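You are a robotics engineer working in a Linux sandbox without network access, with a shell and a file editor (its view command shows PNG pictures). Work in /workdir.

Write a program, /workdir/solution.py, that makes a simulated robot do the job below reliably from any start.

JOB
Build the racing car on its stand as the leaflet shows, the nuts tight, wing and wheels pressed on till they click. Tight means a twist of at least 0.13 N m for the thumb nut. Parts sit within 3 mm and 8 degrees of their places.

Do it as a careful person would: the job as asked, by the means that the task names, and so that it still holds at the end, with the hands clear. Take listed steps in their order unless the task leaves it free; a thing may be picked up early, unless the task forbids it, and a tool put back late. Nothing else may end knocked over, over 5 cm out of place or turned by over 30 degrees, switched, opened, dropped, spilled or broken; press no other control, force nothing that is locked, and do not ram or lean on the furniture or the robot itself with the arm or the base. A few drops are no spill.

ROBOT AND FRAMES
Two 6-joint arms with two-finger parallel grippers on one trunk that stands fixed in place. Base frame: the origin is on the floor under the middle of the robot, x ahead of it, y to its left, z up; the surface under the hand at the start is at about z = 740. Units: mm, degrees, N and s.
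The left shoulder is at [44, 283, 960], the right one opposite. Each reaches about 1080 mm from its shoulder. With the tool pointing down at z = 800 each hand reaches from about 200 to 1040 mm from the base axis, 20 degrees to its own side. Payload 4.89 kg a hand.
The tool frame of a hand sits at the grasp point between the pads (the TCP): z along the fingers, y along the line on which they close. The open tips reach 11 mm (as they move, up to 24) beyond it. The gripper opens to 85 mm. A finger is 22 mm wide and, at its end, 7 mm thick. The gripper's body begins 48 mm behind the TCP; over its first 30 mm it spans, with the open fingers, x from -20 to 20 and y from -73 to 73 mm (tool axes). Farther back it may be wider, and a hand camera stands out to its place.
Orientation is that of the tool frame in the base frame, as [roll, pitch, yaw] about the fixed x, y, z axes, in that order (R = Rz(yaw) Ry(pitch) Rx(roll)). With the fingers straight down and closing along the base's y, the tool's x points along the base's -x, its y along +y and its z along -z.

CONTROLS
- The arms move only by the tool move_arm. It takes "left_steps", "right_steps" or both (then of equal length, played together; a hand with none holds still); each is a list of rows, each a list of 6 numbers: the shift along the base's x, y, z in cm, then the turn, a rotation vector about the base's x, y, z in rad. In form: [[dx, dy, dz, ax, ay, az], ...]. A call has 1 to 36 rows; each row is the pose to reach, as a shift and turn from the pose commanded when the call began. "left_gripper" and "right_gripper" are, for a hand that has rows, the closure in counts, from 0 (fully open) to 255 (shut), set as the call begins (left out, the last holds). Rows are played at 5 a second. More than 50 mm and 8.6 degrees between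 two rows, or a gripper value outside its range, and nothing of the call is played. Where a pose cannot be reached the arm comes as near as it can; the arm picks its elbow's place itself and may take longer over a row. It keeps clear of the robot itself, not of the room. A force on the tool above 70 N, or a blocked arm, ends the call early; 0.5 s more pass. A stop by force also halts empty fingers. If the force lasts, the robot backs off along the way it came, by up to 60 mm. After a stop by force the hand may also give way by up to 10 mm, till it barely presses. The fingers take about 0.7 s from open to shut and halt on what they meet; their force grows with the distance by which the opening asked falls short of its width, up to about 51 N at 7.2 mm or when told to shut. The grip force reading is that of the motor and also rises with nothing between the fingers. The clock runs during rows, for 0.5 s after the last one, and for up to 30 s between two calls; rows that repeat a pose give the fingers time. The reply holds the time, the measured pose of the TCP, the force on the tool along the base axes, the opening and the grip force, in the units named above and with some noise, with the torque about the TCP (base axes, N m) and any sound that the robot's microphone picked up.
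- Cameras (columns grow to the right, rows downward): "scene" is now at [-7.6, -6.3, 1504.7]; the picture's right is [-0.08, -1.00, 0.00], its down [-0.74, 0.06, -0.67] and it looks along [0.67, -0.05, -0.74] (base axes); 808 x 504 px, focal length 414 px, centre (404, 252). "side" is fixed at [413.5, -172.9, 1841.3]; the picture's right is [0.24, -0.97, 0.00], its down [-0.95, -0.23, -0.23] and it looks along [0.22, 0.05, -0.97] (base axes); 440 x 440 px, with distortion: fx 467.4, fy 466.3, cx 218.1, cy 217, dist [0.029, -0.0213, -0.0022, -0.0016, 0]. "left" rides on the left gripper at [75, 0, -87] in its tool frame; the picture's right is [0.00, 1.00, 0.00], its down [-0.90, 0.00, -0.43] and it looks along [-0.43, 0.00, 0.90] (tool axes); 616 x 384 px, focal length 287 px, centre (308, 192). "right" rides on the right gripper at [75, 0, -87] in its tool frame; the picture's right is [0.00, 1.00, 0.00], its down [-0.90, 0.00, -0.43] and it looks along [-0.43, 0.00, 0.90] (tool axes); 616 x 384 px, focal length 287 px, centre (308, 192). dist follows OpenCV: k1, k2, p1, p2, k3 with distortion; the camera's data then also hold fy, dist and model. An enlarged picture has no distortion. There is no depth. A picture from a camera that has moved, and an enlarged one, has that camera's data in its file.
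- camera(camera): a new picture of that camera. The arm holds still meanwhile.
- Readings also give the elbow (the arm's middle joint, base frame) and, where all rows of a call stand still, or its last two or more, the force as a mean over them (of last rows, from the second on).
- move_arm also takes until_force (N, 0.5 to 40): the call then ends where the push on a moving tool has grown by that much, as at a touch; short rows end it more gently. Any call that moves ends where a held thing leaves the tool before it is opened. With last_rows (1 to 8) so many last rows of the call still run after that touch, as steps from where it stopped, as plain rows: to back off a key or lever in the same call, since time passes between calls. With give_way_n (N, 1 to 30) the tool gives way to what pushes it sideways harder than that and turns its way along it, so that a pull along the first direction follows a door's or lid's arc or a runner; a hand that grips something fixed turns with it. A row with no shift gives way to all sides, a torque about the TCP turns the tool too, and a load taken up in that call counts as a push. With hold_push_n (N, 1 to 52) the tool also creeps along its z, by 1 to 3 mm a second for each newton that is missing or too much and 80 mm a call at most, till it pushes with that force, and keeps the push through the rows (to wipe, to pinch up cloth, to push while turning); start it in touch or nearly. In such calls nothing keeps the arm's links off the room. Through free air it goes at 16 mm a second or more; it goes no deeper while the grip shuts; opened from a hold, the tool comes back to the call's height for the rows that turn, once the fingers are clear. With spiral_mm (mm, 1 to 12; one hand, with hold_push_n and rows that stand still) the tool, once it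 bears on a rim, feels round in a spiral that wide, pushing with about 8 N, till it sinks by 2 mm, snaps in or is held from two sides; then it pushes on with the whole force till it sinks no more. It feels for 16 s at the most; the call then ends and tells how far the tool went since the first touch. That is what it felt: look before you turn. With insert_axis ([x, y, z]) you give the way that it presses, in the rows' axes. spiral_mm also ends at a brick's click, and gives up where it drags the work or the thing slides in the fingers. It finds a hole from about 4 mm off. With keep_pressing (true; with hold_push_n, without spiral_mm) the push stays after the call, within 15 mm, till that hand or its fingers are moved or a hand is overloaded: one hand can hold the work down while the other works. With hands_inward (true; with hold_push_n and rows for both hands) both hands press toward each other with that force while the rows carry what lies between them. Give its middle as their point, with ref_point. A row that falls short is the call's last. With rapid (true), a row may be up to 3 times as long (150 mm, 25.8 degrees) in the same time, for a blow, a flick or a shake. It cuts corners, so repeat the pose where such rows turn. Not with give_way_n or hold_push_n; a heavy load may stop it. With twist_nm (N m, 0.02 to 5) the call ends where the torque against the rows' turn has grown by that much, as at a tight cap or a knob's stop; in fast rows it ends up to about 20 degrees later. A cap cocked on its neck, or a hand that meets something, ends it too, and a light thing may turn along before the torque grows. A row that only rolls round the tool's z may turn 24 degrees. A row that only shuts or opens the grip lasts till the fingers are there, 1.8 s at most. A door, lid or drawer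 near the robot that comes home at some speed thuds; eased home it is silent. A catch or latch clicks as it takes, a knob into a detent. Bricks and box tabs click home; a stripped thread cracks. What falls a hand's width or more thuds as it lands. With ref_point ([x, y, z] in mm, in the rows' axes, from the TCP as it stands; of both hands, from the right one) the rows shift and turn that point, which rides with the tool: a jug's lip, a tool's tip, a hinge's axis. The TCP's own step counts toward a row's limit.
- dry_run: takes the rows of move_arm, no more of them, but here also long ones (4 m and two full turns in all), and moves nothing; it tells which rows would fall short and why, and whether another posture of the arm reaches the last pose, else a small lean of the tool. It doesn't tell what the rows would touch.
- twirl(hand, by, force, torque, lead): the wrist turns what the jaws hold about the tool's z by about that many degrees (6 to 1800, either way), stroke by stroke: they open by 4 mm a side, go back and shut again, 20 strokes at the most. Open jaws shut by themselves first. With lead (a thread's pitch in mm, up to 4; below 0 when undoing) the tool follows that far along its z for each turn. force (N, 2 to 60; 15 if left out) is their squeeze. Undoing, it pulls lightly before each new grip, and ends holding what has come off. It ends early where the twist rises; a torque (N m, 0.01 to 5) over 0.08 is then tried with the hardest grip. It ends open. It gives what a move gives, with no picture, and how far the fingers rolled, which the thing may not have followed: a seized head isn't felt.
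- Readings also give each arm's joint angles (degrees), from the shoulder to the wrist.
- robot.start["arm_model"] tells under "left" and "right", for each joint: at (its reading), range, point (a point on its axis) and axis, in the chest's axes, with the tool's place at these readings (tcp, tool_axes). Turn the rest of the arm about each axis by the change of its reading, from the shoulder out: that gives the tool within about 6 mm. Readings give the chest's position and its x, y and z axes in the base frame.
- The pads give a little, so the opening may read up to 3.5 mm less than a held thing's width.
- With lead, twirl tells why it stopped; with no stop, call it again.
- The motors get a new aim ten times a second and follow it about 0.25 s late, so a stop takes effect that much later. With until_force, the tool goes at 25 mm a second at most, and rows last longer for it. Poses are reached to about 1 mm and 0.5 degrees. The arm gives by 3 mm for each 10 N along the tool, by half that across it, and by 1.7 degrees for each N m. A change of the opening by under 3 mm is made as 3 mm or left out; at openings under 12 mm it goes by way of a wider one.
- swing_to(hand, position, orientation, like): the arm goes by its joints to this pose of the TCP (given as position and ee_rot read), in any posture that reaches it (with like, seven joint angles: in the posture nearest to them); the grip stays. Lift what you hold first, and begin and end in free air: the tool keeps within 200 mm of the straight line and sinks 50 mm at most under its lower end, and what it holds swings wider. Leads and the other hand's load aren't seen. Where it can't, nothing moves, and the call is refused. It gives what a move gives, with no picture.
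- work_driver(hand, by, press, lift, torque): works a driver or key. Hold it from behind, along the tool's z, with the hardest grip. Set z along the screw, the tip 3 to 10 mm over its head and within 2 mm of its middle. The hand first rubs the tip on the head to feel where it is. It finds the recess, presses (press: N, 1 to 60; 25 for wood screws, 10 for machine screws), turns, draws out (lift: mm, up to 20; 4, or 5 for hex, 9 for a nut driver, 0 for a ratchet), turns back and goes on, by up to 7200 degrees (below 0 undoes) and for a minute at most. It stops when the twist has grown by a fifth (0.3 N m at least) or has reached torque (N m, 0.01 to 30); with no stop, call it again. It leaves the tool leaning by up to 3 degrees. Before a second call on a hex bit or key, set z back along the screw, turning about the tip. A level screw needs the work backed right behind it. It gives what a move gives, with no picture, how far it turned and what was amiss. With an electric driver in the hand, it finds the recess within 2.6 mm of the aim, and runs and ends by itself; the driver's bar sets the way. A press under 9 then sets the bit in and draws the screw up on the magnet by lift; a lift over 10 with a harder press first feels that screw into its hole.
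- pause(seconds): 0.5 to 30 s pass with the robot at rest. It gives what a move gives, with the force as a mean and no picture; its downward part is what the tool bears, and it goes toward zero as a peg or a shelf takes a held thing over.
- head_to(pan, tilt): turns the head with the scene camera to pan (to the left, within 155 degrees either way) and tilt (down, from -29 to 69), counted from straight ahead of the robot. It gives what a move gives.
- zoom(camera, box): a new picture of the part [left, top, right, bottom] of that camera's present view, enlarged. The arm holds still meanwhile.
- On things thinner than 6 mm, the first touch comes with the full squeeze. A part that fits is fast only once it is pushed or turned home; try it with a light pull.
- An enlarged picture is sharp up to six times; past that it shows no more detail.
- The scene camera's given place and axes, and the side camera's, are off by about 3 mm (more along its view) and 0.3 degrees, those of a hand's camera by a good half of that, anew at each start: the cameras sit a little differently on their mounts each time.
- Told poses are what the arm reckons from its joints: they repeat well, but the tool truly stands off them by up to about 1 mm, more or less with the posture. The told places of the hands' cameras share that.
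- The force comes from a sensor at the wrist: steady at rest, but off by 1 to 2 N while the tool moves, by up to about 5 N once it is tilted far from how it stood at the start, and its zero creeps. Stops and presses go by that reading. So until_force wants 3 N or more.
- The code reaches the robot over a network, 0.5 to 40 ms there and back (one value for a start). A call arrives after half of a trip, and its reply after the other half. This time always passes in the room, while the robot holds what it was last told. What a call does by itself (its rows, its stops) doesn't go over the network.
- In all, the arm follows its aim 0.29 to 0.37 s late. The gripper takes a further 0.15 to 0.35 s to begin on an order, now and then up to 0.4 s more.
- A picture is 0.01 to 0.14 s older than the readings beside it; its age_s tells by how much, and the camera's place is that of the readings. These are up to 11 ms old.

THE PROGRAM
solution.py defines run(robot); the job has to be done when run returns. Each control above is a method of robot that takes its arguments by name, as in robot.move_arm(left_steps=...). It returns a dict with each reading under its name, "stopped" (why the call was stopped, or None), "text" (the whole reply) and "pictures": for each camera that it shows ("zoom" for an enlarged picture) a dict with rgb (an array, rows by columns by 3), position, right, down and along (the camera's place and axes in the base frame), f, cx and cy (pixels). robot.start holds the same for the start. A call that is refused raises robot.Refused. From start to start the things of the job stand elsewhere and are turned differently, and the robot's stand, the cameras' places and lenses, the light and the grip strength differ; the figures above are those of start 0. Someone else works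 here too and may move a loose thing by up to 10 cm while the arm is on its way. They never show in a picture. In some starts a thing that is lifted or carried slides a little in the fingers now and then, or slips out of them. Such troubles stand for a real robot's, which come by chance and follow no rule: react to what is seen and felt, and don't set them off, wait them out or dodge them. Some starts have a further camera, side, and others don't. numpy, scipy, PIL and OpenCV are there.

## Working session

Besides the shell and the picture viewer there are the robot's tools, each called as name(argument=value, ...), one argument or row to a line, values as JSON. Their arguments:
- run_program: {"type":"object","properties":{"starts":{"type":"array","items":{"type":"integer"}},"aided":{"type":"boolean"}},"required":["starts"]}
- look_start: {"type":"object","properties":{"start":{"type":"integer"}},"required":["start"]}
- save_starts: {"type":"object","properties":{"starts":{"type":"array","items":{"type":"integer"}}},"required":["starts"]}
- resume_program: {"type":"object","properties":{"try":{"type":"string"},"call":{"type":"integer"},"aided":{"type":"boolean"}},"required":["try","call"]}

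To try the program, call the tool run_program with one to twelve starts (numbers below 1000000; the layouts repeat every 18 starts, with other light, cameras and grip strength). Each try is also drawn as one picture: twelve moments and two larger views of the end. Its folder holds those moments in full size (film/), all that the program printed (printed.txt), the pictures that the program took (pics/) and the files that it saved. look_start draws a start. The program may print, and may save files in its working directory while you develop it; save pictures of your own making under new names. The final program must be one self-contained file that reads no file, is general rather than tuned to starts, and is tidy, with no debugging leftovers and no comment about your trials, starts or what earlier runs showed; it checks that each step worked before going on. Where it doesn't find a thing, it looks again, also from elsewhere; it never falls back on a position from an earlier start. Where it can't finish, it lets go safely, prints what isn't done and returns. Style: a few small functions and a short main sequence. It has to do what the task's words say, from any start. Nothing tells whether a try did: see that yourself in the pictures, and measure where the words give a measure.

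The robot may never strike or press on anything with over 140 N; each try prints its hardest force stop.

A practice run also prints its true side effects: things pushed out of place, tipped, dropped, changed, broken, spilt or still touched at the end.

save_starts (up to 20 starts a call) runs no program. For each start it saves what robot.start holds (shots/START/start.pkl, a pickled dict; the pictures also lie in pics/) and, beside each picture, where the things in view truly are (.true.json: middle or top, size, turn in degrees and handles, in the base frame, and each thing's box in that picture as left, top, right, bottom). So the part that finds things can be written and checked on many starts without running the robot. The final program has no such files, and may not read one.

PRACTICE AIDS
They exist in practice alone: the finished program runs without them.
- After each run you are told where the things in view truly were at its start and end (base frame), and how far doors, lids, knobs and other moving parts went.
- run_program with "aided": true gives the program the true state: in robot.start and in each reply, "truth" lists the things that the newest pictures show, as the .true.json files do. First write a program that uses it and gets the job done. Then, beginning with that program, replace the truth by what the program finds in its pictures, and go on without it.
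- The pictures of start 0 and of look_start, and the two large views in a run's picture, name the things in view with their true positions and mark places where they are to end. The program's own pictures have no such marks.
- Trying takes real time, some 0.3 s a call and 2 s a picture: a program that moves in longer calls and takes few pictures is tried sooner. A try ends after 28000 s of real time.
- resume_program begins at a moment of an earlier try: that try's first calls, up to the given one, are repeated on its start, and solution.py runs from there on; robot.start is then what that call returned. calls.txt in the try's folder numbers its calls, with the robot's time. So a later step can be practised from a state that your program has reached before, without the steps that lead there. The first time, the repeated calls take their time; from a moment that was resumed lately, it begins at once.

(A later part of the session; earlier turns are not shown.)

```bash
cd /workdir && ls -la . src dev && cat src/a_geometry.py src/b_models.py
```

```text
.:
total 60
drwxr-xr-x  8 agent agent  4096 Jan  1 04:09 .
drwxr-xr-x 22 root  root   4096 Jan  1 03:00 ..
drwxr-xr-x  2 agent agent  4096 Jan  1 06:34 dev
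drwxr-xr-x  2 agent agent  4096 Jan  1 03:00 pics
drwxr-xr-x 27 agent agent  4096 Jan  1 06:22 runs
drwxr-xr-x 20 agent agent  4096 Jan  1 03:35 shots
-rw-r--r--  1 agent agent 19538 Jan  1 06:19 solution.py
drwxr-xr-x  2 agent agent  4096 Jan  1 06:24 src
drwxr-xr-x  3 agent agent  4096 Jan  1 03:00 start0

dev:
total 96
drwxr-xr-x 2 agent agent  4096 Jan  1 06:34 .
drwxr-xr-x 8 agent agent  4096 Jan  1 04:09 ..
-rw-r--r-- 1 agent agent  1822 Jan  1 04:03 ba.py
-rw-r--r-- 1 agent agent   372 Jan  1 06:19 build.py
-rw-r--r-- 1 agent agent 11941 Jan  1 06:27 cal.pkl
-rw-r--r-- 1 agent agent 11975 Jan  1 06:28 cal2.pkl
-rw-r--r-- 1 agent agent  5373 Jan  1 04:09 dimfit.py
-rw-r--r-- 1 agent agent  3552 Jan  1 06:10 e1.py
-rw-r--r-- 1 agent agent  2319 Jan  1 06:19 e2.py
-rw-r--r-- 1 agent agent  3155 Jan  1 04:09 fit_chassis.py
-rw-r--r-- 1 agent agent  3493 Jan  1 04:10 fit_parts.py
-rw-r--r-- 1 agent agent  2537 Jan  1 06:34 lib.py
-rw-r--r-- 1 agent agent   571 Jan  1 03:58 mont.py
-rw-r--r-- 1 agent agent  1480 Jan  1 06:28 t_cal.py
-rw-r--r-- 1 agent agent  1024 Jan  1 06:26 t_chassis.py
-rw-r--r-- 1 agent agent  1584 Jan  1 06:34 t_det.py
-rw-r--r-- 1 agent agent   666 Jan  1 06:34 t_det2.py
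-rw-r--r-- 1 agent agent  1650 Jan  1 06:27 t_fing.py
-rw-r--r-- 1 agent agent  2389 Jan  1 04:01 xlib.py

src:
total 44
drwxr-xr-x 2 agent agent  4096 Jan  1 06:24 .
drwxr-xr-x 8 agent agent  4096 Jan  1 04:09 ..
-rw-r--r-- 1 agent agent  7386 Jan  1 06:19 a_geometry.py
-rw-r--r-- 1 agent agent  6363 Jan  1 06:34 b_models.py
-rw-r--r-- 1 agent agent 14248 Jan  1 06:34 c_vision.py
-rw-r--r-- 1 agent agent  3947 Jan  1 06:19 d_motion.py
"""Builds the racing car on its stand, step by step as its leaflet shows.

Poses are 4x4 matrices; units are mm, degrees and N. Every thing is modelled as a few convex solids. The same
models serve to find things by colour, to measure their poses by their edges, and to keep the hands clear of them.
"""
from dataclasses import dataclass
from functools import cached_property, lru_cache
from itertools import product

import cv2
import numpy as np
from scipy.spatial.transform import Rotation


# ---------------------------------------------------------------- poses and solids

def shift(x=0.0, y=0.0, z=0.0):
    pose = np.eye(4)
    pose[:3, 3] = x, y, z
    return pose


def turn(axes, angles):
    pose = np.eye(4)
    pose[:3, :3] = Rotation.from_euler(axes, angles, degrees=True).as_matrix()
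    return pose


def nudge(step):
    """The pose of a shift and a rotation vector (rad)."""
    pose = shift(*step[:3])
    pose[:3, :3] = Rotation.from_rotvec(step[3:]).as_matrix()
    return pose


def inverse(pose):
    return np.linalg.inv(pose)


def apply(pose, points):
    return np.asarray(points, float) @ pose[:3, :3].T + pose[:3, 3]


def heading(pose):
    return np.degrees(np.arctan2(pose[1, 0], pose[0, 0]))


def gap(a, b):
    """The shift and the rotation vector that lead from pose a to pose b."""
    return b[:3, 3] - a[:3, 3], Rotation.from_matrix(b[:3, :3] @ a[:3, :3].T).as_rotvec()


def apart(a, b):
    """The distance and the angle between two poses."""
    move, spin = gap(a, b)
    return np.linalg.norm(move), np.degrees(np.linalg.norm(spin))


def unit(vectors):
    return vectors / np.maximum(np.linalg.norm(vectors, axis=-1, keepdims=True), 1e-9)


class Solid:
    """A convex outline swept along an axis. With low == high it is a mark on a face that looks along `facing`."""

    def __init__(self, outline, low, high, axis="z", colour=None, edges=True, facing=1):
        outline = np.array(outline, float)
        self.outline = outline[cv2.convexHull(outline.astype(np.float32), returnPoints=False).ravel()]
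        self.low, self.high = sorted((low, high))
        self.roll, self.colour, self.edges, self.facing = ("xyz".index(axis) + 1) % 3, colour, edges, facing
        sides = np.roll(self.outline, -1, 0) - self.outline
        self.lengths = np.linalg.norm(sides, axis=1)
        self.along = self.place(unit(sides), 0)
        self.outward = self.place(unit(sides[:, ::-1] * [1, -1]), 0)
        self.up = self.place(np.zeros((1, 2)), 1)[0]
        self.corners = np.vstack([self.place(self.outline, self.low), self.place(self.outline, self.high)])

    def place(self, flat, height):
        return np.roll(np.c_[flat, np.broadcast_to(height, len(flat))], self.roll, axis=1)

    def planes(self):
        normals = np.vstack([self.outward, self.up, -self.up])
        return np.c_[normals, (normals @ self.corners.T).max(1)]

    def edge_samples(self, spacing):
        """Rows of a point, the edge's direction, the normals of both faces, and whether the edge is sharp."""
        rows, flat = [], self.low == self.high
        ends = np.cumsum(self.lengths)
        count = max(int(ends[-1] / spacing), 12)
        for run in (np.arange(count) + 0.5) * ends[-1] / count:
            i = np.searchsorted(ends, run)
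            foot = self.corners[i] + self.along[i] * (run - ends[i] + self.lengths[i])
            if flat:
                rows.append([*foot, *self.along[i], *self.up * self.facing, *self.up * self.facing, 1])
            else:
                rows.append([*foot, *self.along[i], *self.outward[i], *-self.up, 1])
                rows.append([*foot + self.up * (self.high - self.low), *self.along[i], *self.outward[i], *self.up, 1])
        for i, rise in product(range(len(ends)), np.arange(spacing / 2, self.high - self.low, spacing)):
            a, b = self.outward[i - 1], self.outward[i]
            rows.append([*self.corners[i] + self.up * rise, *self.up, *a, *b, a @ b < 0.75])
        return rows


def rounded(u0, u1, v0, v1, radius, steps=4):
    arc = np.linspace(0, np.pi / 2, steps + 1)
    middles = ((u1 - radius, v1 - radius), (u0 + radius, v1 - radius), (u0 + radius, v0 + radius),
               (u1 - radius, v0 + radius))
    points = [(u + radius * np.cos(a + k * np.pi / 2), v + radius * np.sin(a + k * np.pi / 2))
              for k, (u, v) in enumerate(middles) for a in arc]
    return np.unique(np.round(points, 3), axis=0)


def box(x0, x1, y0, y1, z0, z1, colour=None, radius=0.0, **options):
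    return Solid(rounded(*sorted((x0, x1)), *sorted((y0, y1)), radius), z0, z1, "z", colour, **options)


def rod(axis, u, v, radius, low, high, colour=None, **options):
    """A cylinder; u and v are the two coordinates that follow its axis in the order x, y, z."""
    outline = rounded(u - radius, u + radius, v - radius, v + radius, radius, 4 if radius < 6 else 7)
    return Solid(outline, low, high, axis, colour, **options)


class Model:
    """The shape of a thing in its own frame."""

    def __init__(self, *solids, spacing=1.5):
        self.solids, self.spacing = solids, spacing
        self.bodies = [s for s in solids if s.high > s.low]
        planes = [s.planes() for s in self.bodies]
        self.planes = np.vstack(planes).astype(np.float32)
        self.first = np.cumsum([0] + [len(p) for p in planes[:-1]])
        self.corners = np.vstack([s.corners for s in self.bodies])
        self.low, self.high = self.corners.min(0), self.corners.max(0)
        self.middle, self.reach = (self.low + self.high) / 2, np.linalg.norm(self.high - self.low) / 2

    @cached_property
    def edges(self):
        return np.array([row for s in self.solids if s.edges for row in s.edge_samples(self.spacing)])

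    @cached_property
    def points(self):
        return np.vstack([self.corners[::2], [row[:3] for s in self.bodies for row in s.edge_samples(7)]])

    def distance(self, points):
        """How far points lie outside the model at least; below zero inside."""
        heights = points.astype(np.float32) @ self.planes[:, :3].T - self.planes[:, 3]
        return np.maximum.reduceat(heights, self.first, axis=1).min(1)

    def hides(self, eye, points):
        """Which points lie behind the model as seen from the eye."""
        rays = (points - eye).astype(np.float32)
        slope = rays @ self.planes[:, :3].T + np.float32(1e-6)
        cross = (self.planes[:, 3] - 0.05 - self.planes[:, :3] @ eye).astype(np.float32) / slope
        enter = np.maximum.reduceat(np.where(slope < 0, cross, 0), self.first, axis=1)
        leave = np.minimum.reduceat(np.where(slope > 0, cross, 1), self.first, axis=1)
        return ((np.minimum(leave, 1) - enter) * np.linalg.norm(rays, axis=1)[:, None] > 0.3).any(1)


def collide(one, pose_one, other, pose_other, margin):
    """Whether two models come nearer to each other than the margin."""
    if np.linalg.norm(apply(pose_one, one.middle) - apply(pose_other, other.middle)) > one.reach + other.reach + margin:
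        return False
    relative = inverse(pose_other) @ pose_one
    for source, target, pose in ((one, other, relative), (other, one, inverse(relative))):
        points = apply(pose, source.points)
        points = points[((points > target.low - margin) & (points < target.high + margin)).all(1)]
        if len(points) and target.distance(points).min() < margin:
            return True
    return False


# ---------------------------------------------------------------- the kit

BOTH = (-1, 1)


def pocket(x, y, half_x, half_y, top):
    """A walled recess on the deck for a part of this half length and half width."""
    a, b = half_x + 0.45, half_y + 0.45
    rims = [box(x - a - w, x + a + w, y - b - w, y + b + w, z, z) for w, z in
            ((3.1, top), (3.1, 43), (0, 43), (0, top - 1.15))]
    ends = [box(x + s * (a + 0.1), x + s * (a + 3), y - b - 3, y + b + 3, 43, top - 1.15, edges=False) for s in BOTH]
    sides = [box(x - a, x + a, y + s * (b + 0.1), y + s * (b + 3), 43, top - 1.15, edges=False) for s in BOTH]
    return rims + ends + sides


def axle_unit(s):
    """Gearbox, shock tower, hubs and axles at the front (-1) or the rear (1)."""
    solids = [box(s * 88.3, s * 111.4, -17.6, 17.6, 43, 67.4, "dark", 2),
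              box(s * 91.1, s * 108.8, -49.8, 49.8, 43, 47.1, "dark", 1),
              box(s * 111.8, s * 114.3, -30.8, 30.8, 63.5, 87.4, "dark"),
              box(s * 97, s * 103, -47, 47, 53, 65, edges=False)]
    for t in BOTH:
        solids += [box(s * 93, s * 106.9, t * 46.5, t * 55.4, 44.1, 66.6, "dark", 2),
                   rod("y", 55.9, s * 100, 3, t * 55.4, t * 70.5), rod("z", s * 100.1, t * 11, 1.65, 67.7, 67.7),
                   Solid([(t * 23, 84), (t * 31, 85), (t * 46, 49), (t * 37, 47)], s * 103, s * 112, "x", edges=False)]
    return solids


# The chassis's frame lies on the table under the middle of the stand, with x towards the car's rear.
STUDS = ((-73, 24), (45, 24))
CHASSIS = Model(
    box(-87.8, 87.8, -45.6, 45.6, 40, 43, "dark", 3), box(-136.7, -87.8, -22.8, 22.8, 40, 43, "dark", 2),
    box(87.8, 114, -22.8, 22.8, 40, 43, edges=False), box(114.2, 129.8, -29, 29, 86.5, 89.8, "dark", 1),
    *pocket(-14, 24, 48, 17, 49.8), *pocket(-56, -25, 17, 8, 49.8), *pocket(-12, -25, 15, 11, 49.8),
    *pocket(28, -25, 15, 13, 49.8), *pocket(70, 0, 13, 22, 55.8), *axle_unit(-1), *axle_unit(1),
    rod("z", 69, -37, 6.45, 43, 58.6), *[rod("z", x, y, 4.1, 43, 64.9) for x, y in STUDS],
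    *[rod("z", x, y, 1.95, 64.9, 76) for x, y in STUDS], *[rod("z", 124, s * 22, 2.75, 89.8, 100) for s in BOTH],
    *[rod("z", -128, s * 15, 2.75, 43, 66) for s in BOTH], spacing=2.5)
STAND = Model(box(-60.4, 60.4, -48, 48, 0, 8), box(-47, 47, -36, 36, 8, 40), box(-35, 35, -54.5, 54.5, 28, 42.5))
LEAFLET = Model(Solid([(0, 180), (265, 325), (265, 327), (0, 374)], -210, 210, "y", "white"), spacing=8)
BOARD = Model(box(-62, 62, -70, 70, 0, 12))
BLOCK = Model(rod("z", 0, 0, 27, 0, 10), rod("z", 0, 0, 9, 10, 22))

# A part's frame has the chassis's axes once the part is in place.
CONTROLLER = Model(box(-14.95, 14.95, -12.9, 12.9, 0, 14, "dark", 1.5),
                   *[box(-13.65, 13.65, k * 3.84 - 0.9, k * 3.84 + 0.9, 14, 22.75, "red") for k in range(-3, 4)])
RECEIVER = Model(box(-14.85, 14.85, -10.85, 10.85, 0, 18.45, "yellow", 1.5),
                 box(8.5, 13.6, -8.55, 8.55, 18.75, 18.75, "dark"), box(-12, 5.1, -8.55, 8.55, 18.5, 18.5, "white"))
SERVO = Model(box(-16.95, 16.95, -7.9, 7.9, 0, 27.5, "purple", 1.5), rod("z", -8, 0, 5.3, 27.5, 31, "dark"),
              box(-22.9, -2.9, -3.1, 3.1, 31, 33.3, "white", 2.8))
MOTOR = Model(rod("y", 13, 0, 12.9, -20.65, 20.65, "metal"), rod("y", 13, 0, 13.05, -13.8, 13.8, "green"),
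              rod("y", 13, 0, 4.2, -22, 22))
BATTERY = Model(box(-47.8, 47.8, -16.85, 16.85, 0, 21.9, "white", 2),
                *[box(s * 7.4, s * 36.6, -16.95, 16.95, 1.5, 22, "blue") for s in BOTH])
STRAP = Model(box(-66, 66, -8, 8, 0, 3.2, "orange", 3), box(-21.8, 21.8, -5.8, 5.8, 3.2, 14.5, "orange", 1.5),
              *[rod("z", s * 59, 0, 2.55, 3.2, 3.2) for s in BOTH])
NUT = Model(rod("z", 0, 0, 9.45, 2.9, 12.9, "yellow"), rod("z", 0, 0, 6, 0, 2.9, edges=False),
            rod("z", 0, 0, 2.2, 12.95, 12.95, "dark"), spacing=1.0)
AERIAL = Model(rod("z", 0, 0, 3, 0, 16), rod("z", 0, 0, 4.9, 16, 34, "dark"),
               rod("z", 0, 0, 1.9, 34, 112, "pink"), rod("z", 0, 0, 2.5, 112, 120, "dark"))
WING = Model(box(-17, 15, -52, 52, 0, 4, "white"), box(-14.8, 14.7, -4.85, 4.85, 4, 16, "white", 1),
             Solid([(0, 15), (4, 15), (12, 27.6), (9, 27.6)], -52, 52, "y", "white"),
             *[Solid([(0, -17), (7.2, -17), (20.1, 6.1), (20.1, 29), (0, 29)], s * 52, s * 55, "y", "red")
               for s in BOTH], *[rod("z", 0, s * 22, 3.1, 4, 4) for s in BOTH])
BUMPER = Model(box(-10, 10, -46, 46, 0, 16.35, "grey", 9), *[rod("z", 0, s * 15, 3.2, 16.4, 16.4) for s in BOTH])
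WHEEL = Model(rod("y", 0, 0, 27.7, -10.3, 10.3, "dark"), rod("y", 0, 0, 25.9, -11.9, 11.9, "dark"),
              rod("y", 0, 0, 18.9, -11.95, -11.95, "yellow", facing=-1), rod("y", 0, 0, 18.9, 11.95, 11.95, "dark"))


# ---------------------------------------------------------------- the gripper

WIDEST = 85.2
CAMERA = shift(75, 0, -87) @ turn("zy", (90, -25.5))


def tip(opening):
    """How far the finger tips reach beyond the tool's origin."""
    return np.sqrt(57.5 ** 2 - (opening / 2 - 5.5) ** 2) - 33


@lru_cache(None)
def gripper(opening):
    inner, end, shut = opening / 2, tip(opening), 1 - opening / WIDEST
    knuckle = (70 - 8 * shut ** 2, -92 + 25 * shut)
    solids = [Solid([(-20, -48), (20, -48), (43, -80), (43, -100), (-43, -100), (-43, -80)], -20, 20, "x"),
              rod("z", 0, 0, 38, -205, -98), box(-54, -30, -17, 17, -123, -81), box(30, 70, -6, 6, -127, -100)]
    for s in BOTH:
        links = [(inner, end - 38), (inner + 13, end - 37), (inner + 31, end - 44), (knuckle[0] + 1, knuckle[1] + 4),
                 (knuckle[0] - 5, knuckle[1] - 5), (14, -86), (8, -80)]
        solids += [box(-11, 11, s * inner, s * (inner + 7.5), end - 37.5, end),
                   box(-7.5, 7.5, s * (inner + 7), s * (inner + 13.5), end - 40, end - 6),
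                   Solid([(s * y, z) for y, z in links], -17, 17, "x")]
    return Model(*solids)


def pads(opening):
    """The edges of both finger tips that the hand's camera sees."""
    inner, end = opening / 2, tip(opening)
    face = [(end - 37.5, -11), (end - 37.5, 11), *rounded(end - 20, end, -11, 11, 3.6)]
    return Model(*[Solid(face, s * inner, s * (inner + 1.45), "y") for s in BOTH],
                 *[Solid(rounded(*sorted((s * (inner + 1.45), s * (inner + 6.65))), end - 37.45, end - 3.6, 0), 11, 11, "x")
                   for s in BOTH], spacing=0.7)
```

```bash
cd /workdir && cat src/c_vision.py src/d_motion.py dev/lib.py dev/build.py
```

```text
# ---------------------------------------------------------------- seeing

WOOD = np.array([190, 160, 115])
# Ranges of hue, saturation and brightness, once the table top has been given the colour WOOD.
COLOURS = {"wood": (26, 50, 0.22, 0.56, 0.25, 9), "yellow": (33, 64, 0.6, 1, 0.14, 9),
           "orange": (12, 32, 0.56, 1, 0.2, 9), "red": (-16, 14, 0.42, 1, 0.12, 9),
           "pink": (-45, 3, 0.25, 1, 0.3, 9), "purple": (250, 318, 0.22, 1, 0.12, 9),
           "blue": (200, 238, 0.3, 1, 0.2, 9), "green": (90, 155, 0.25, 1, 0.12, 9),
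           "white": (0, 360, 0, 0.22, 0.45, 9), "grey": (0, 360, 0, 0.26, 0.1, 0.75),
           "metal": (0, 360, 0, 0.3, 0, 9), "dark": (0, 360, 0, 0.3, 0, 0.45)}


def coloured(rgb, colour):
    hue, saturation, brightness = cv2.split(cv2.cvtColor(np.maximum(rgb, 0) / np.float32(255), cv2.COLOR_RGB2HSV))
    h0, h1, s0, s1, v0, v1 = COLOURS[colour]
    mask = ((hue - h0) % 360 <= h1 - h0) & (saturation >= s0) & (saturation <= s1)
    return mask & (brightness >= v0) & (brightness <= v1) | (colour == "dark") & (brightness < 0.14)


class View:
    """A picture and the pose of its camera. `blockers` are the models and poses of known things that may hide others."""

    def __init__(self, rgb, focal, centre, pose, blockers=()):
        self.rgb, self.focal, self.centre, self.pose = rgb, focal, np.array(centre, float), pose
        self.blockers, self.size = list(blockers), np.array(rgb.shape[1::-1])

    def local(self, pose, points):
        return apply(inverse(self.pose) @ pose, points)

    def pixels(self, local):
        return local[..., :2] / np.maximum(local[..., 2:], 1) * self.focal + self.centre

    def cut(self, point, radius, grain):
        """A small view of all within the radius of a point, with pixels of `grain` mm there."""
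        local = self.local(np.eye(4), point)
        scale = local[2] / self.focal / grain
        half = int(radius * np.linalg.norm(local) / local[2] / grain)
        corner = half - self.pixels(local) * scale
        rgb = cv2.GaussianBlur(self.rgb, (0, 0), 0.4 / scale) if scale < 0.7 else self.rgb
        rgb = cv2.warpAffine(rgb, np.c_[np.eye(2) * scale, corner], (2 * half + 1,) * 2, borderValue=(-1, -1, -1))
        return View(rgb, self.focal * scale, self.centre * scale + corner, self.pose, self.blockers)

    def paint(self, model, pose, canvas, ink):
        """Draws the solids of a model, each with the value that `ink` gives for its colour."""
        relative = inverse(self.pose) @ pose
        for solid in model.solids:
            corners, value = apply(relative, solid.corners), ink(solid.colour)
            turned_away = solid.low == solid.high and relative[:3, :3] @ solid.up @ corners[0] * solid.facing > 0
            front, back = corners[corners[:, 2] > 10], corners[corners[:, 2] <= 10]
            if value is None or turned_away or not len(front):
                continue
            cuts = front[:, None] + (back - front[:, None]) * (front[:, None, 2:] - 10) / (front[:, None] - back)[..., 2:]
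            outline = self.pixels(np.vstack([front, cuts.reshape(-1, 3)]))
            cv2.fillConvexPoly(canvas, cv2.convexHull(np.round(outline * 8).astype(np.int32)), value, shift=3)
        return canvas

    @cached_property
    def hidden(self):
        canvas = np.uint8(self.rgb[..., 0] < 0)
        for model, pose in self.blockers:
            self.paint(model, pose, canvas, lambda colour: 1)
        return cv2.dilate(canvas, np.ones((3, 3))) > 0

    def from_above(self, mask, points):
        """The values of a mask where these points of the room appear."""
        spots = self.pixels(self.local(np.eye(4), points)).astype(np.float32)
        return cv2.remap((mask & ~self.hidden).astype(np.float32), spots[..., 0], spots[..., 1], cv2.INTER_LINEAR)

    def visible(self, model, pose, most=700):
        """The edge samples of a model that should show in this picture."""
        edges, eye = model.edges, apply(inverse(pose), self.pose[:3, 3])
        first, second = ((edges[:, k:k + 3] * (eye - edges[:, :3])).sum(1) > 0 for k in (6, 9))
        local = self.local(pose, edges[:, :3])
        inside = (np.abs(self.pixels(local) - self.size / 2) < self.size / 2 - 6).all(1) & (local[:, 2] > 30)
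        edges = edges[inside & np.where(edges[:, 12] > 0, first | second, first != second)]
        edges = edges[np.unique(np.linspace(0, len(edges) - 1, min(most, len(edges))).astype(int))]
        for other, where in [(model, pose), *(b for b in self.blockers if b[0] is not model)]:
            to_other = inverse(where)
            edges = edges[~other.hides(apply(to_other, self.pose[:3, 3]), apply(to_other @ pose, edges[:, :3]))]
        return edges


class Camera:
    """Turns the pictures of one camera into views in which the table top has the colour WOOD."""

    def __init__(self):
        self.gains = None

    def view(self, picture, pose=None, blockers=()):
        rgb = picture["rgb"].astype(np.float32)
        sample = rgb[::4, ::4]
        if self.gains is None:
            warm = sample[(sample[..., 0] > 90) & (sample[..., 0] > 1.25 * sample[..., 2])]
            self.gains = (WOOD / np.median(warm, axis=0)).astype(np.float32)
        wood = sample[coloured(sample * self.gains, "wood")] * self.gains
        exposure = WOOD[0] / np.percentile(wood[:, 0], 60) if len(wood) > 400 else 1
        if pose is None:
            pose = nudge([*picture["position"], 0, 0, 0])
            pose[:3, :3] = Rotation.from_matrix(np.c_[picture["right"], picture["down"], picture["along"]]).as_matrix()
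        centre = picture["cx"] - 0.5, picture["cy"] - 0.5
        return View(rgb * self.gains * np.float32(exposure), picture["f"], centre, pose, blockers)


PROFILE = np.arange(-17, 18)


def edge_evidence(view, edges, pose, reach):
    """Looks across each edge sample for steps in the picture.

    Gives the samples in the camera's frame, the direction across each, the mm per profile step, and per step the
    exact place and the weight of a colour step there.
    """
    local = view.local(pose, edges[:, :3])
    spots, scale = view.pixels(local), view.focal / local[:, 2]
    along = unit(view.pixels(view.local(pose, edges[:, :3] + 0.1 * edges[:, 3:6])) - spots)
    across = along[:, ::-1] * [1, -1]
    stride = max(0.8, reach * np.median(scale) / 14)
    smooth = cv2.GaussianBlur(np.sqrt(view.rgb + 8) * 20, (0, 0), stride)
    line = spots[:, None] + across[:, None] * PROFILE[:, None] * stride
    lines = [np.float32(line + along[:, None] * k * stride) for k in (-2.5, 0, 2.5)]
    left, middle, right = (cv2.remap(smooth, g[..., 0], g[..., 1], cv2.INTER_LINEAR, borderMode=cv2.BORDER_REPLICATE)
                           for g in lines)
    profile = (left + middle + right) / 3
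    slope = np.linalg.norm(profile[:, 2:] - profile[:, :-2], axis=2) / 2
    before, here, after = slope[:, :-2], slope[:, 1:-1], slope[:, 2:]
    peak = (here > before) & (here >= after)
    places = PROFILE[2:-2] + peak * (before - after) / np.minimum(2 * (before - 2 * here + after), -1e-6)
    strength = np.maximum(here - np.linalg.norm(left - right, axis=2)[:, 2:-2] / 5, 0) ** 3
    direction = np.c_[across, -(across * local[:, :2]).sum(1) / local[:, 2]]
    return local, direction, stride / scale, places, peak * strength / (strength + 3.5 ** 3)


def edge_rows(sights, pivot, motion, correction, reach):
    """Stacks the evidence of all sights with how each edge moves as the thing (6) and the camera's mount (6) do."""
    stacks = []
    for view, model, pose, moves in sights:
        view = View(view.rgb, view.focal, view.centre, view.pose @ correction, view.blockers)
        pose = motion @ pose if moves else pose
        edges = view.visible(model, pose)
        if len(edges) > 5:
            local, direction, *evidence = edge_evidence(view, edges, pose, reach)
            to_pivot = inverse(motion @ pivot) @ view.pose
            point, way = apply(to_pivot, local), direction @ to_pivot[:3, :3].T * moves
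            stacks.append((np.c_[way, np.cross(point, way), -direction, -np.cross(local, direction)], *evidence))
    return [np.concatenate(column) for column in zip(*stacks)]


def best_guess(slopes, grain, weights, spread):
    """Of many random steps within the spread, the one that puts most edges on colour steps."""
    steps = np.random.default_rng(0).uniform(-1.6, 1.6, (3000, len(spread))) * spread
    steps *= np.linspace(0, 1, len(steps))[:, None] ** 0.2
    some = np.arange(0, len(grain), len(grain) // 300 + 1)
    near = np.pad(cv2.GaussianBlur(np.float32(weights[some]), (7, 1), 1.4), ((0, 0), (1, 1)), constant_values=0.03)
    index = np.clip(np.round(steps @ slopes[some].T / grain[some]) + near.shape[1] // 2, 0, near.shape[1] - 1)
    scores = near[np.arange(len(some)), index.astype(int)].mean(1)
    return steps[np.argmax(scores * (1 - 0.01 * ((steps / spread) ** 2).sum(1)))]


def align(sights, pivot, spread, mount_spread=(0,) * 6):
    """Moves a thing until its edges lie on those in the pictures.

    A sight is a view, a model, its pose and whether it moves with the thing. The spreads say how far the thing may be
    off along and about the pivot's axes, and the camera on its mount (mm, degrees). Gives the thing's motion in the
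    base frame, the mount's correction, and the share of the edges that were found.
    """
    spread = np.maximum(np.r_[spread, mount_spread], 1e-3) * np.tile(np.repeat([1, np.pi / 180], 3), 2)
    widest = 2 * max(spread[:3].max(), spread[6:9].max(), 1)
    state, share = np.zeros(12), 0.0
    for stage, reach in enumerate((widest, widest / 2, 1.4, 0.9, 0.6)):
        rows = edge_rows(sights, pivot, pivot @ nudge(state[:6]) @ inverse(pivot), nudge(state[6:]), reach)
        if not rows:
            break
        slopes, grain, places, weights = rows
        step = best_guess(slopes, grain, weights, spread) if stage == 0 else np.zeros(12)
        for width in np.geomspace(0.25 * reach, 0.15 * reach, 5):
            width = np.maximum(width, 0.8 * grain)
            miss = places * grain[:, None] - (slopes @ step)[:, None]
            pull = weights * np.exp(-0.5 * (miss / width[:, None]) ** 2)
            total = pull.sum(1)
            weighted = slopes.T * total / (total + 0.15) / width ** 2 / 8
            step += np.linalg.solve(weighted @ slopes + np.diag(spread ** -2),
                                    weighted @ ((pull * miss).sum(1) / (total + 1e-9)) - (state + step) / spread ** 2)
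        state, share = state + step, np.minimum(total, 1).mean()
    return pivot @ nudge(state[:6]) @ inverse(pivot), nudge(state[6:]), share


def measure(views, model, pose, spread, pivot=None):
    """The pose of a thing that is roughly known, and the share of its edges that were found."""
    pivot = shift(*apply(pose, model.middle)) if pivot is None else pivot
    motion, _, share = align([(view, model, pose, True) for view in views], pivot, spread)
    return motion @ pose, share


def likeness(view, model, colour, poses, slack):
    """How well the model's colours match at each pose, shifted level by up to the slack; best first, with the poses."""
    grain = max(0.8, model.reach / 45)
    middle = apply(poses[0], model.middle)
    patch = view.cut(middle, model.reach + 6 + slack, grain)
    names = list(dict.fromkeys([colour] + [solid.colour for solid in model.solids if solid.colour]))
    masks = np.float32(np.dstack([np.where(patch.hidden, 0.3, coloured(patch.rgb, name)) for name in names]))
    border, found = int(slack / grain), []
    for pose in poses:
        drawn = patch.paint(model, pose, np.zeros(masks.shape[:2], np.uint8), lambda c: c and names.index(c) + 1)
        areas = np.float32(drawn[..., None] == np.arange(1, len(names) + 1))
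        roots = np.sqrt(areas.sum((0, 1)) + 10)
        template = areas / roots / (areas.sum((0, 1)) / roots + 1e-6).sum()
        ring = (cv2.dilate(drawn, np.ones((9, 9))) > 0) & (cv2.dilate(drawn, np.ones((3, 3))) == 0)
        template[..., 0] -= 0.7 * ring / max(ring.sum(), 1)
        template = template[border:len(template) - border, border:len(template) - border]
        _, score, _, spot = cv2.minMaxLoc(cv2.matchTemplate(masks, np.float32(template), cv2.TM_CCORR))
        pixel = patch.pixels(patch.local(pose, model.middle)) + spot - border
        ray = patch.pose[:3, :3] @ np.r_[(pixel - patch.centre) / patch.focal, 1]
        start, eye = apply(pose, model.middle), patch.pose[:3, 3]
        found.append((score, shift(*eye + ray * (start[2] - eye[2]) / ray[2] - start) @ pose))
    return sorted(found, key=lambda item: -item[0])


TABLE_GRID = np.stack(np.meshgrid(np.arange(200.0, 1150, 3), np.arange(-660.0, 660, 3), 0.0), -1)[:, :, 0]


def colour_spots(view, colour, height, size, most):
    """Points at a height where a colour stands out most from its surroundings, at least `size` apart."""
    points = TABLE_GRID + (0, 0, height)
    mask = view.from_above(coloured(view.rgb, colour), points)
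    amount = cv2.GaussianBlur(mask, (0, 0), size / 9) - cv2.blur(mask, (size, size))
    spots = []
    while len(spots) < most and amount.max() > 0.06:
        spots.append(points[np.unravel_index(amount.argmax(), amount.shape)])
        amount[np.linalg.norm(points - spots[-1], axis=2) < size] = 0
    return spots


def recognise(view, model, colour, point, rests, slack):
    """The best match of a thing near a point of the table, as a score and a pose; `rests` are its ways to lie."""
    matches = []
    for rest, period in rests:
        poses = [shift(*point) @ turn("z", yaw) @ rest for yaw in range(0, period, 10)]
        poses = [shift(*point[:2] - apply(pose, model.middle)[:2]) @ pose for pose in poses]
        ranked = likeness(view, model, colour, poses, slack)
        matches += [ranked[0], *[m for m in ranked if apart(m[1], ranked[0][1])[1] > 50][:1]]
    best = max(matches, key=lambda match: match[0])
    results = [(0.0, best[1])]
    for score, pose in matches:
        if score > max(0.3, best[0] - 0.12):
            pose, share = measure([view], model, pose, (2, 2, 0, 0, 0, 4))
            results.append(((likeness(view, model, colour, [pose], 0)[0][0] + share) / 2, pose))
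    return max(results, key=lambda result: result[0])


# ---------------------------------------------------------------- the arms

DOWN = turn("y", 180)


class Trouble(Exception):
    """A step did not go as planned."""


def posture(sign, tool):
    """The centres of the wrist's housings and its roll angle at a pose of the tool, or None out of reach."""
    shoulder, wrist = np.array([60, 420 * sign, 960]), apply(tool, (0, 0, -242))
    way = wrist - shoulder
    if np.hypot(*way[:2]) < 220:
        return None
    swing = np.arctan2(way[1], way[0]) + sign * np.arcsin(134 / np.hypot(*way[:2]))
    across = np.array([-np.sin(swing), np.cos(swing), 0])
    link = np.cross(tool[:3, 2], across)
    housing = wrist - 100 * unit(link)
    forearm = housing + 134 * sign * across
    roll = np.degrees(np.arctan2(link @ tool[:3, 1], -link @ tool[:3, 0]))
    if np.linalg.norm(link) < 0.45 or abs(roll) > 171 or not 230 < np.linalg.norm(forearm - shoulder) < 800:
        return None
    return np.array([wrist, housing, forearm]), roll


def straight(sign, start, goal, step):
    """Poses on the line to the goal, with the wrist rolling the way that its range allows; None out of reach."""
    relative = Rotation.from_matrix(start[:3, :3].T @ goal[:3, :3])
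    quat = relative.as_quat(canonical=True)
    twist = 2 * np.arctan2(quat[2], quat[3])
    swing = (relative * Rotation.from_rotvec((0, 0, -twist))).as_rotvec()
    move = goal[:3, 3] - start[:3, 3]
    for roll in (twist, twist - np.copysign(2 * np.pi, twist)):
        count = int(max(np.linalg.norm(move) / step, np.hypot(np.linalg.norm(swing), roll) / 0.14)) + 1
        poses = [shift(*move * k) @ start @ nudge([0, 0, 0, *swing * k]) @ nudge([0, 0, 0, 0, 0, roll * k])
                 for k in np.arange(1, count + 1) / count]
        postures = [posture(sign, pose) for pose in poses]
        before = posture(sign, start)
        if all(postures) and np.abs(np.diff([p[1] for p in [before or postures[0], *postures]])).max() < 90:
            return poses
    return None


class Hand:
    """One arm with its gripper and camera. `aim` is the commanded pose of the tool, `pose` the measured one."""

    def __init__(self, robot, side):
        self.robot, self.side, self.sign = robot, side, 1 if side == "left" else -1
        self.mount, self.tint = CAMERA, None
        self.load = None
        self.read(robot.start, rebase=True)

    def read(self, reply, rebase=False):
        self.reply = reply
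        self.pose = shift(*reply[self.side + "_position"]) @ turn("xyz", reply[self.side + "_ee_rot"])
        self.opening = reply[self.side + "_opening"]
        self.force = np.array(reply.get(self.side + "_mean force", reply[self.side + "_contact_force"]))
        if rebase:
            self.aim = self.pose

    def play(self, poses, opening=None, **options):
        """Moves through poses that lie a row apart; returns why the arm stopped early, if it did."""
        if opening is not None:
            options[self.side + "_gripper"] = int(round(255 * np.clip(1 - opening / WIDEST, 0, 1)))
        for first in range(0, len(poses), 36):
            batch = poses[first:first + 36]
            rows = [np.r_[move / 10, spin].tolist() for move, spin in (gap(self.aim, pose) for pose in batch)]
            reply = self.robot.move_arm(**{self.side + "_steps": rows}, **options)
            self.aim = batch[-1]
            self.read(reply, rebase=reply["stopped"] or "hold_push_n" in options)
            if reply["stopped"]:
                return reply["stopped"]
        return None

    def move(self, *goals, step=45, **options):
        poses = [self.aim]
        for goal in goals:
            leg = straight(self.sign, poses[-1], goal, step)
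            if leg is None:
                raise Trouble(f"the {self.side} arm cannot reach that far")
            poses += leg
        return self.play(poses[1:] + poses[-1:], **options)

    def grip(self, opening):
        self.play([self.aim] * 6, opening)
"""loads src files (letters) into this namespace + helpers for logged pictures"""
import glob as _g, os as _o, pickle, sys, time
for _f in sorted(_g.glob('/workdir/src/?_*.py')): exec(compile(open(_f).read(),_f,'exec'))
np.set_printoptions(suppress=True,linewidth=170,precision=2)
def log(s): return pickle.load(open(sorted(_g.glob(f'/workdir/runs/0[01][019]_start{s}/log.pkl'))[-1],'rb'))
def overlay(view,things,gamma=.7,scale=1):
    im=np.ascontiguousarray((np.clip(view.rgb/255.,0,1)**gamma*255).astype(np.uint8)[...,::-1])
    if scale!=1: im=cv2.resize(im,None,fx=scale,fy=scale,interpolation=cv2.INTER_CUBIC if scale>1 else cv2.INTER_AREA)
    for model,pose in things:
        for u,v in (view.pixels(view.local(pose,view.visible(model,pose,3000)[:,:3]))+.5)*scale-.5: cv2.circle(im,(int(u*16),int(v*16)),9,(0,255,0),-1,cv2.LINE_AA,4)
    return im
def sheet(ims,cols,path='/tmp/a.png'):
    ims=list(ims); h=max(i.shape[0] for i in ims); w=max(i.shape[1] for i in ims); ims=[np.pad(i,((0,h-i.shape[0]),(0,w-i.shape[1]),(0,0))) for i in ims]
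    while len(ims)%cols: ims.append(ims[0]*0)
    cv2.imwrite(path,np.vstack([np.hstack(ims[k:k+cols]) for k in range(0,len(ims),cols)]))
def six(T): return np.r_[T[:3,3],np.degrees(Rotation.from_matrix(T[:3,:3]).as_rotvec())]
def xyzh(T): return np.r_[T[:3,3],heading(T)]
PAL=dict(wood=(90,130,160),yellow=(0,255,255),orange=(0,128,255),red=(0,0,255),pink=(200,100,255),purple=(200,0,140),blue=(255,60,0),green=(0,200,0),white=(255,255,255),grey=(130,130,130),dark=(0,0,0))
def classes(view):
    im=np.zeros((*view.rgb.shape[:2],3),np.uint8); im[:]=(200,200,0)
    for k,c in PAL.items(): im[coloured(view.rgb,k)]=c
    return im
TR={'finned controller':(CONTROLLER,'red',180,90,0),'small receiver':(RECEIVER,'yellow',360,90,0),'steering servo':(SERVO,'purple',360,90,3),'car motor':(MOTOR,'green',180,90,0),'car battery':(BATTERY,'blue',180,90,0),'battery strap':(STRAP,'orange',180,90,0),'thumb nut':(NUT,'yellow',10,0,0),'aerial tube':(AERIAL,'pink',10,0,0),'rear wing':(WING,'white',360,90,-6),'front bumper':(BUMPER,'grey',180,90,0),'racing wheel':(WHEEL,'dark',360,180,0)}
def truths(L):
    T=[]
    for p in L:
        for t in p['truth'] or []:
            if t['name'] in TR and not any(n==t['name'] and np.linalg.norm(P[:2,3]-t['centre'][:2])<15 for n,P in T):
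                _,_,_,dy,dx=TR[t['name']]; z={'racing wheel':776,'aerial tube':748}.get(t['name'],740)
                T.append((t['name'],shift(*t['centre'][:2],z)@turn('z',t['yaw']+dy)@shift(dx)))
    return T
"""build.py [extra files]: concatenates src/*.py (or the named letters) into solution.py"""
import sys, glob
letters = sys.argv[1] if len(sys.argv) > 1 else 'abcdefgh'
files = [f for f in sorted(glob.glob('/workdir/src/?_*.py')) if f.split('/')[-1][0] in letters] + sys.argv[2:]
open('/workdir/solution.py', 'w').write(''.join(open(f).read() for f in files))
print(files)
```

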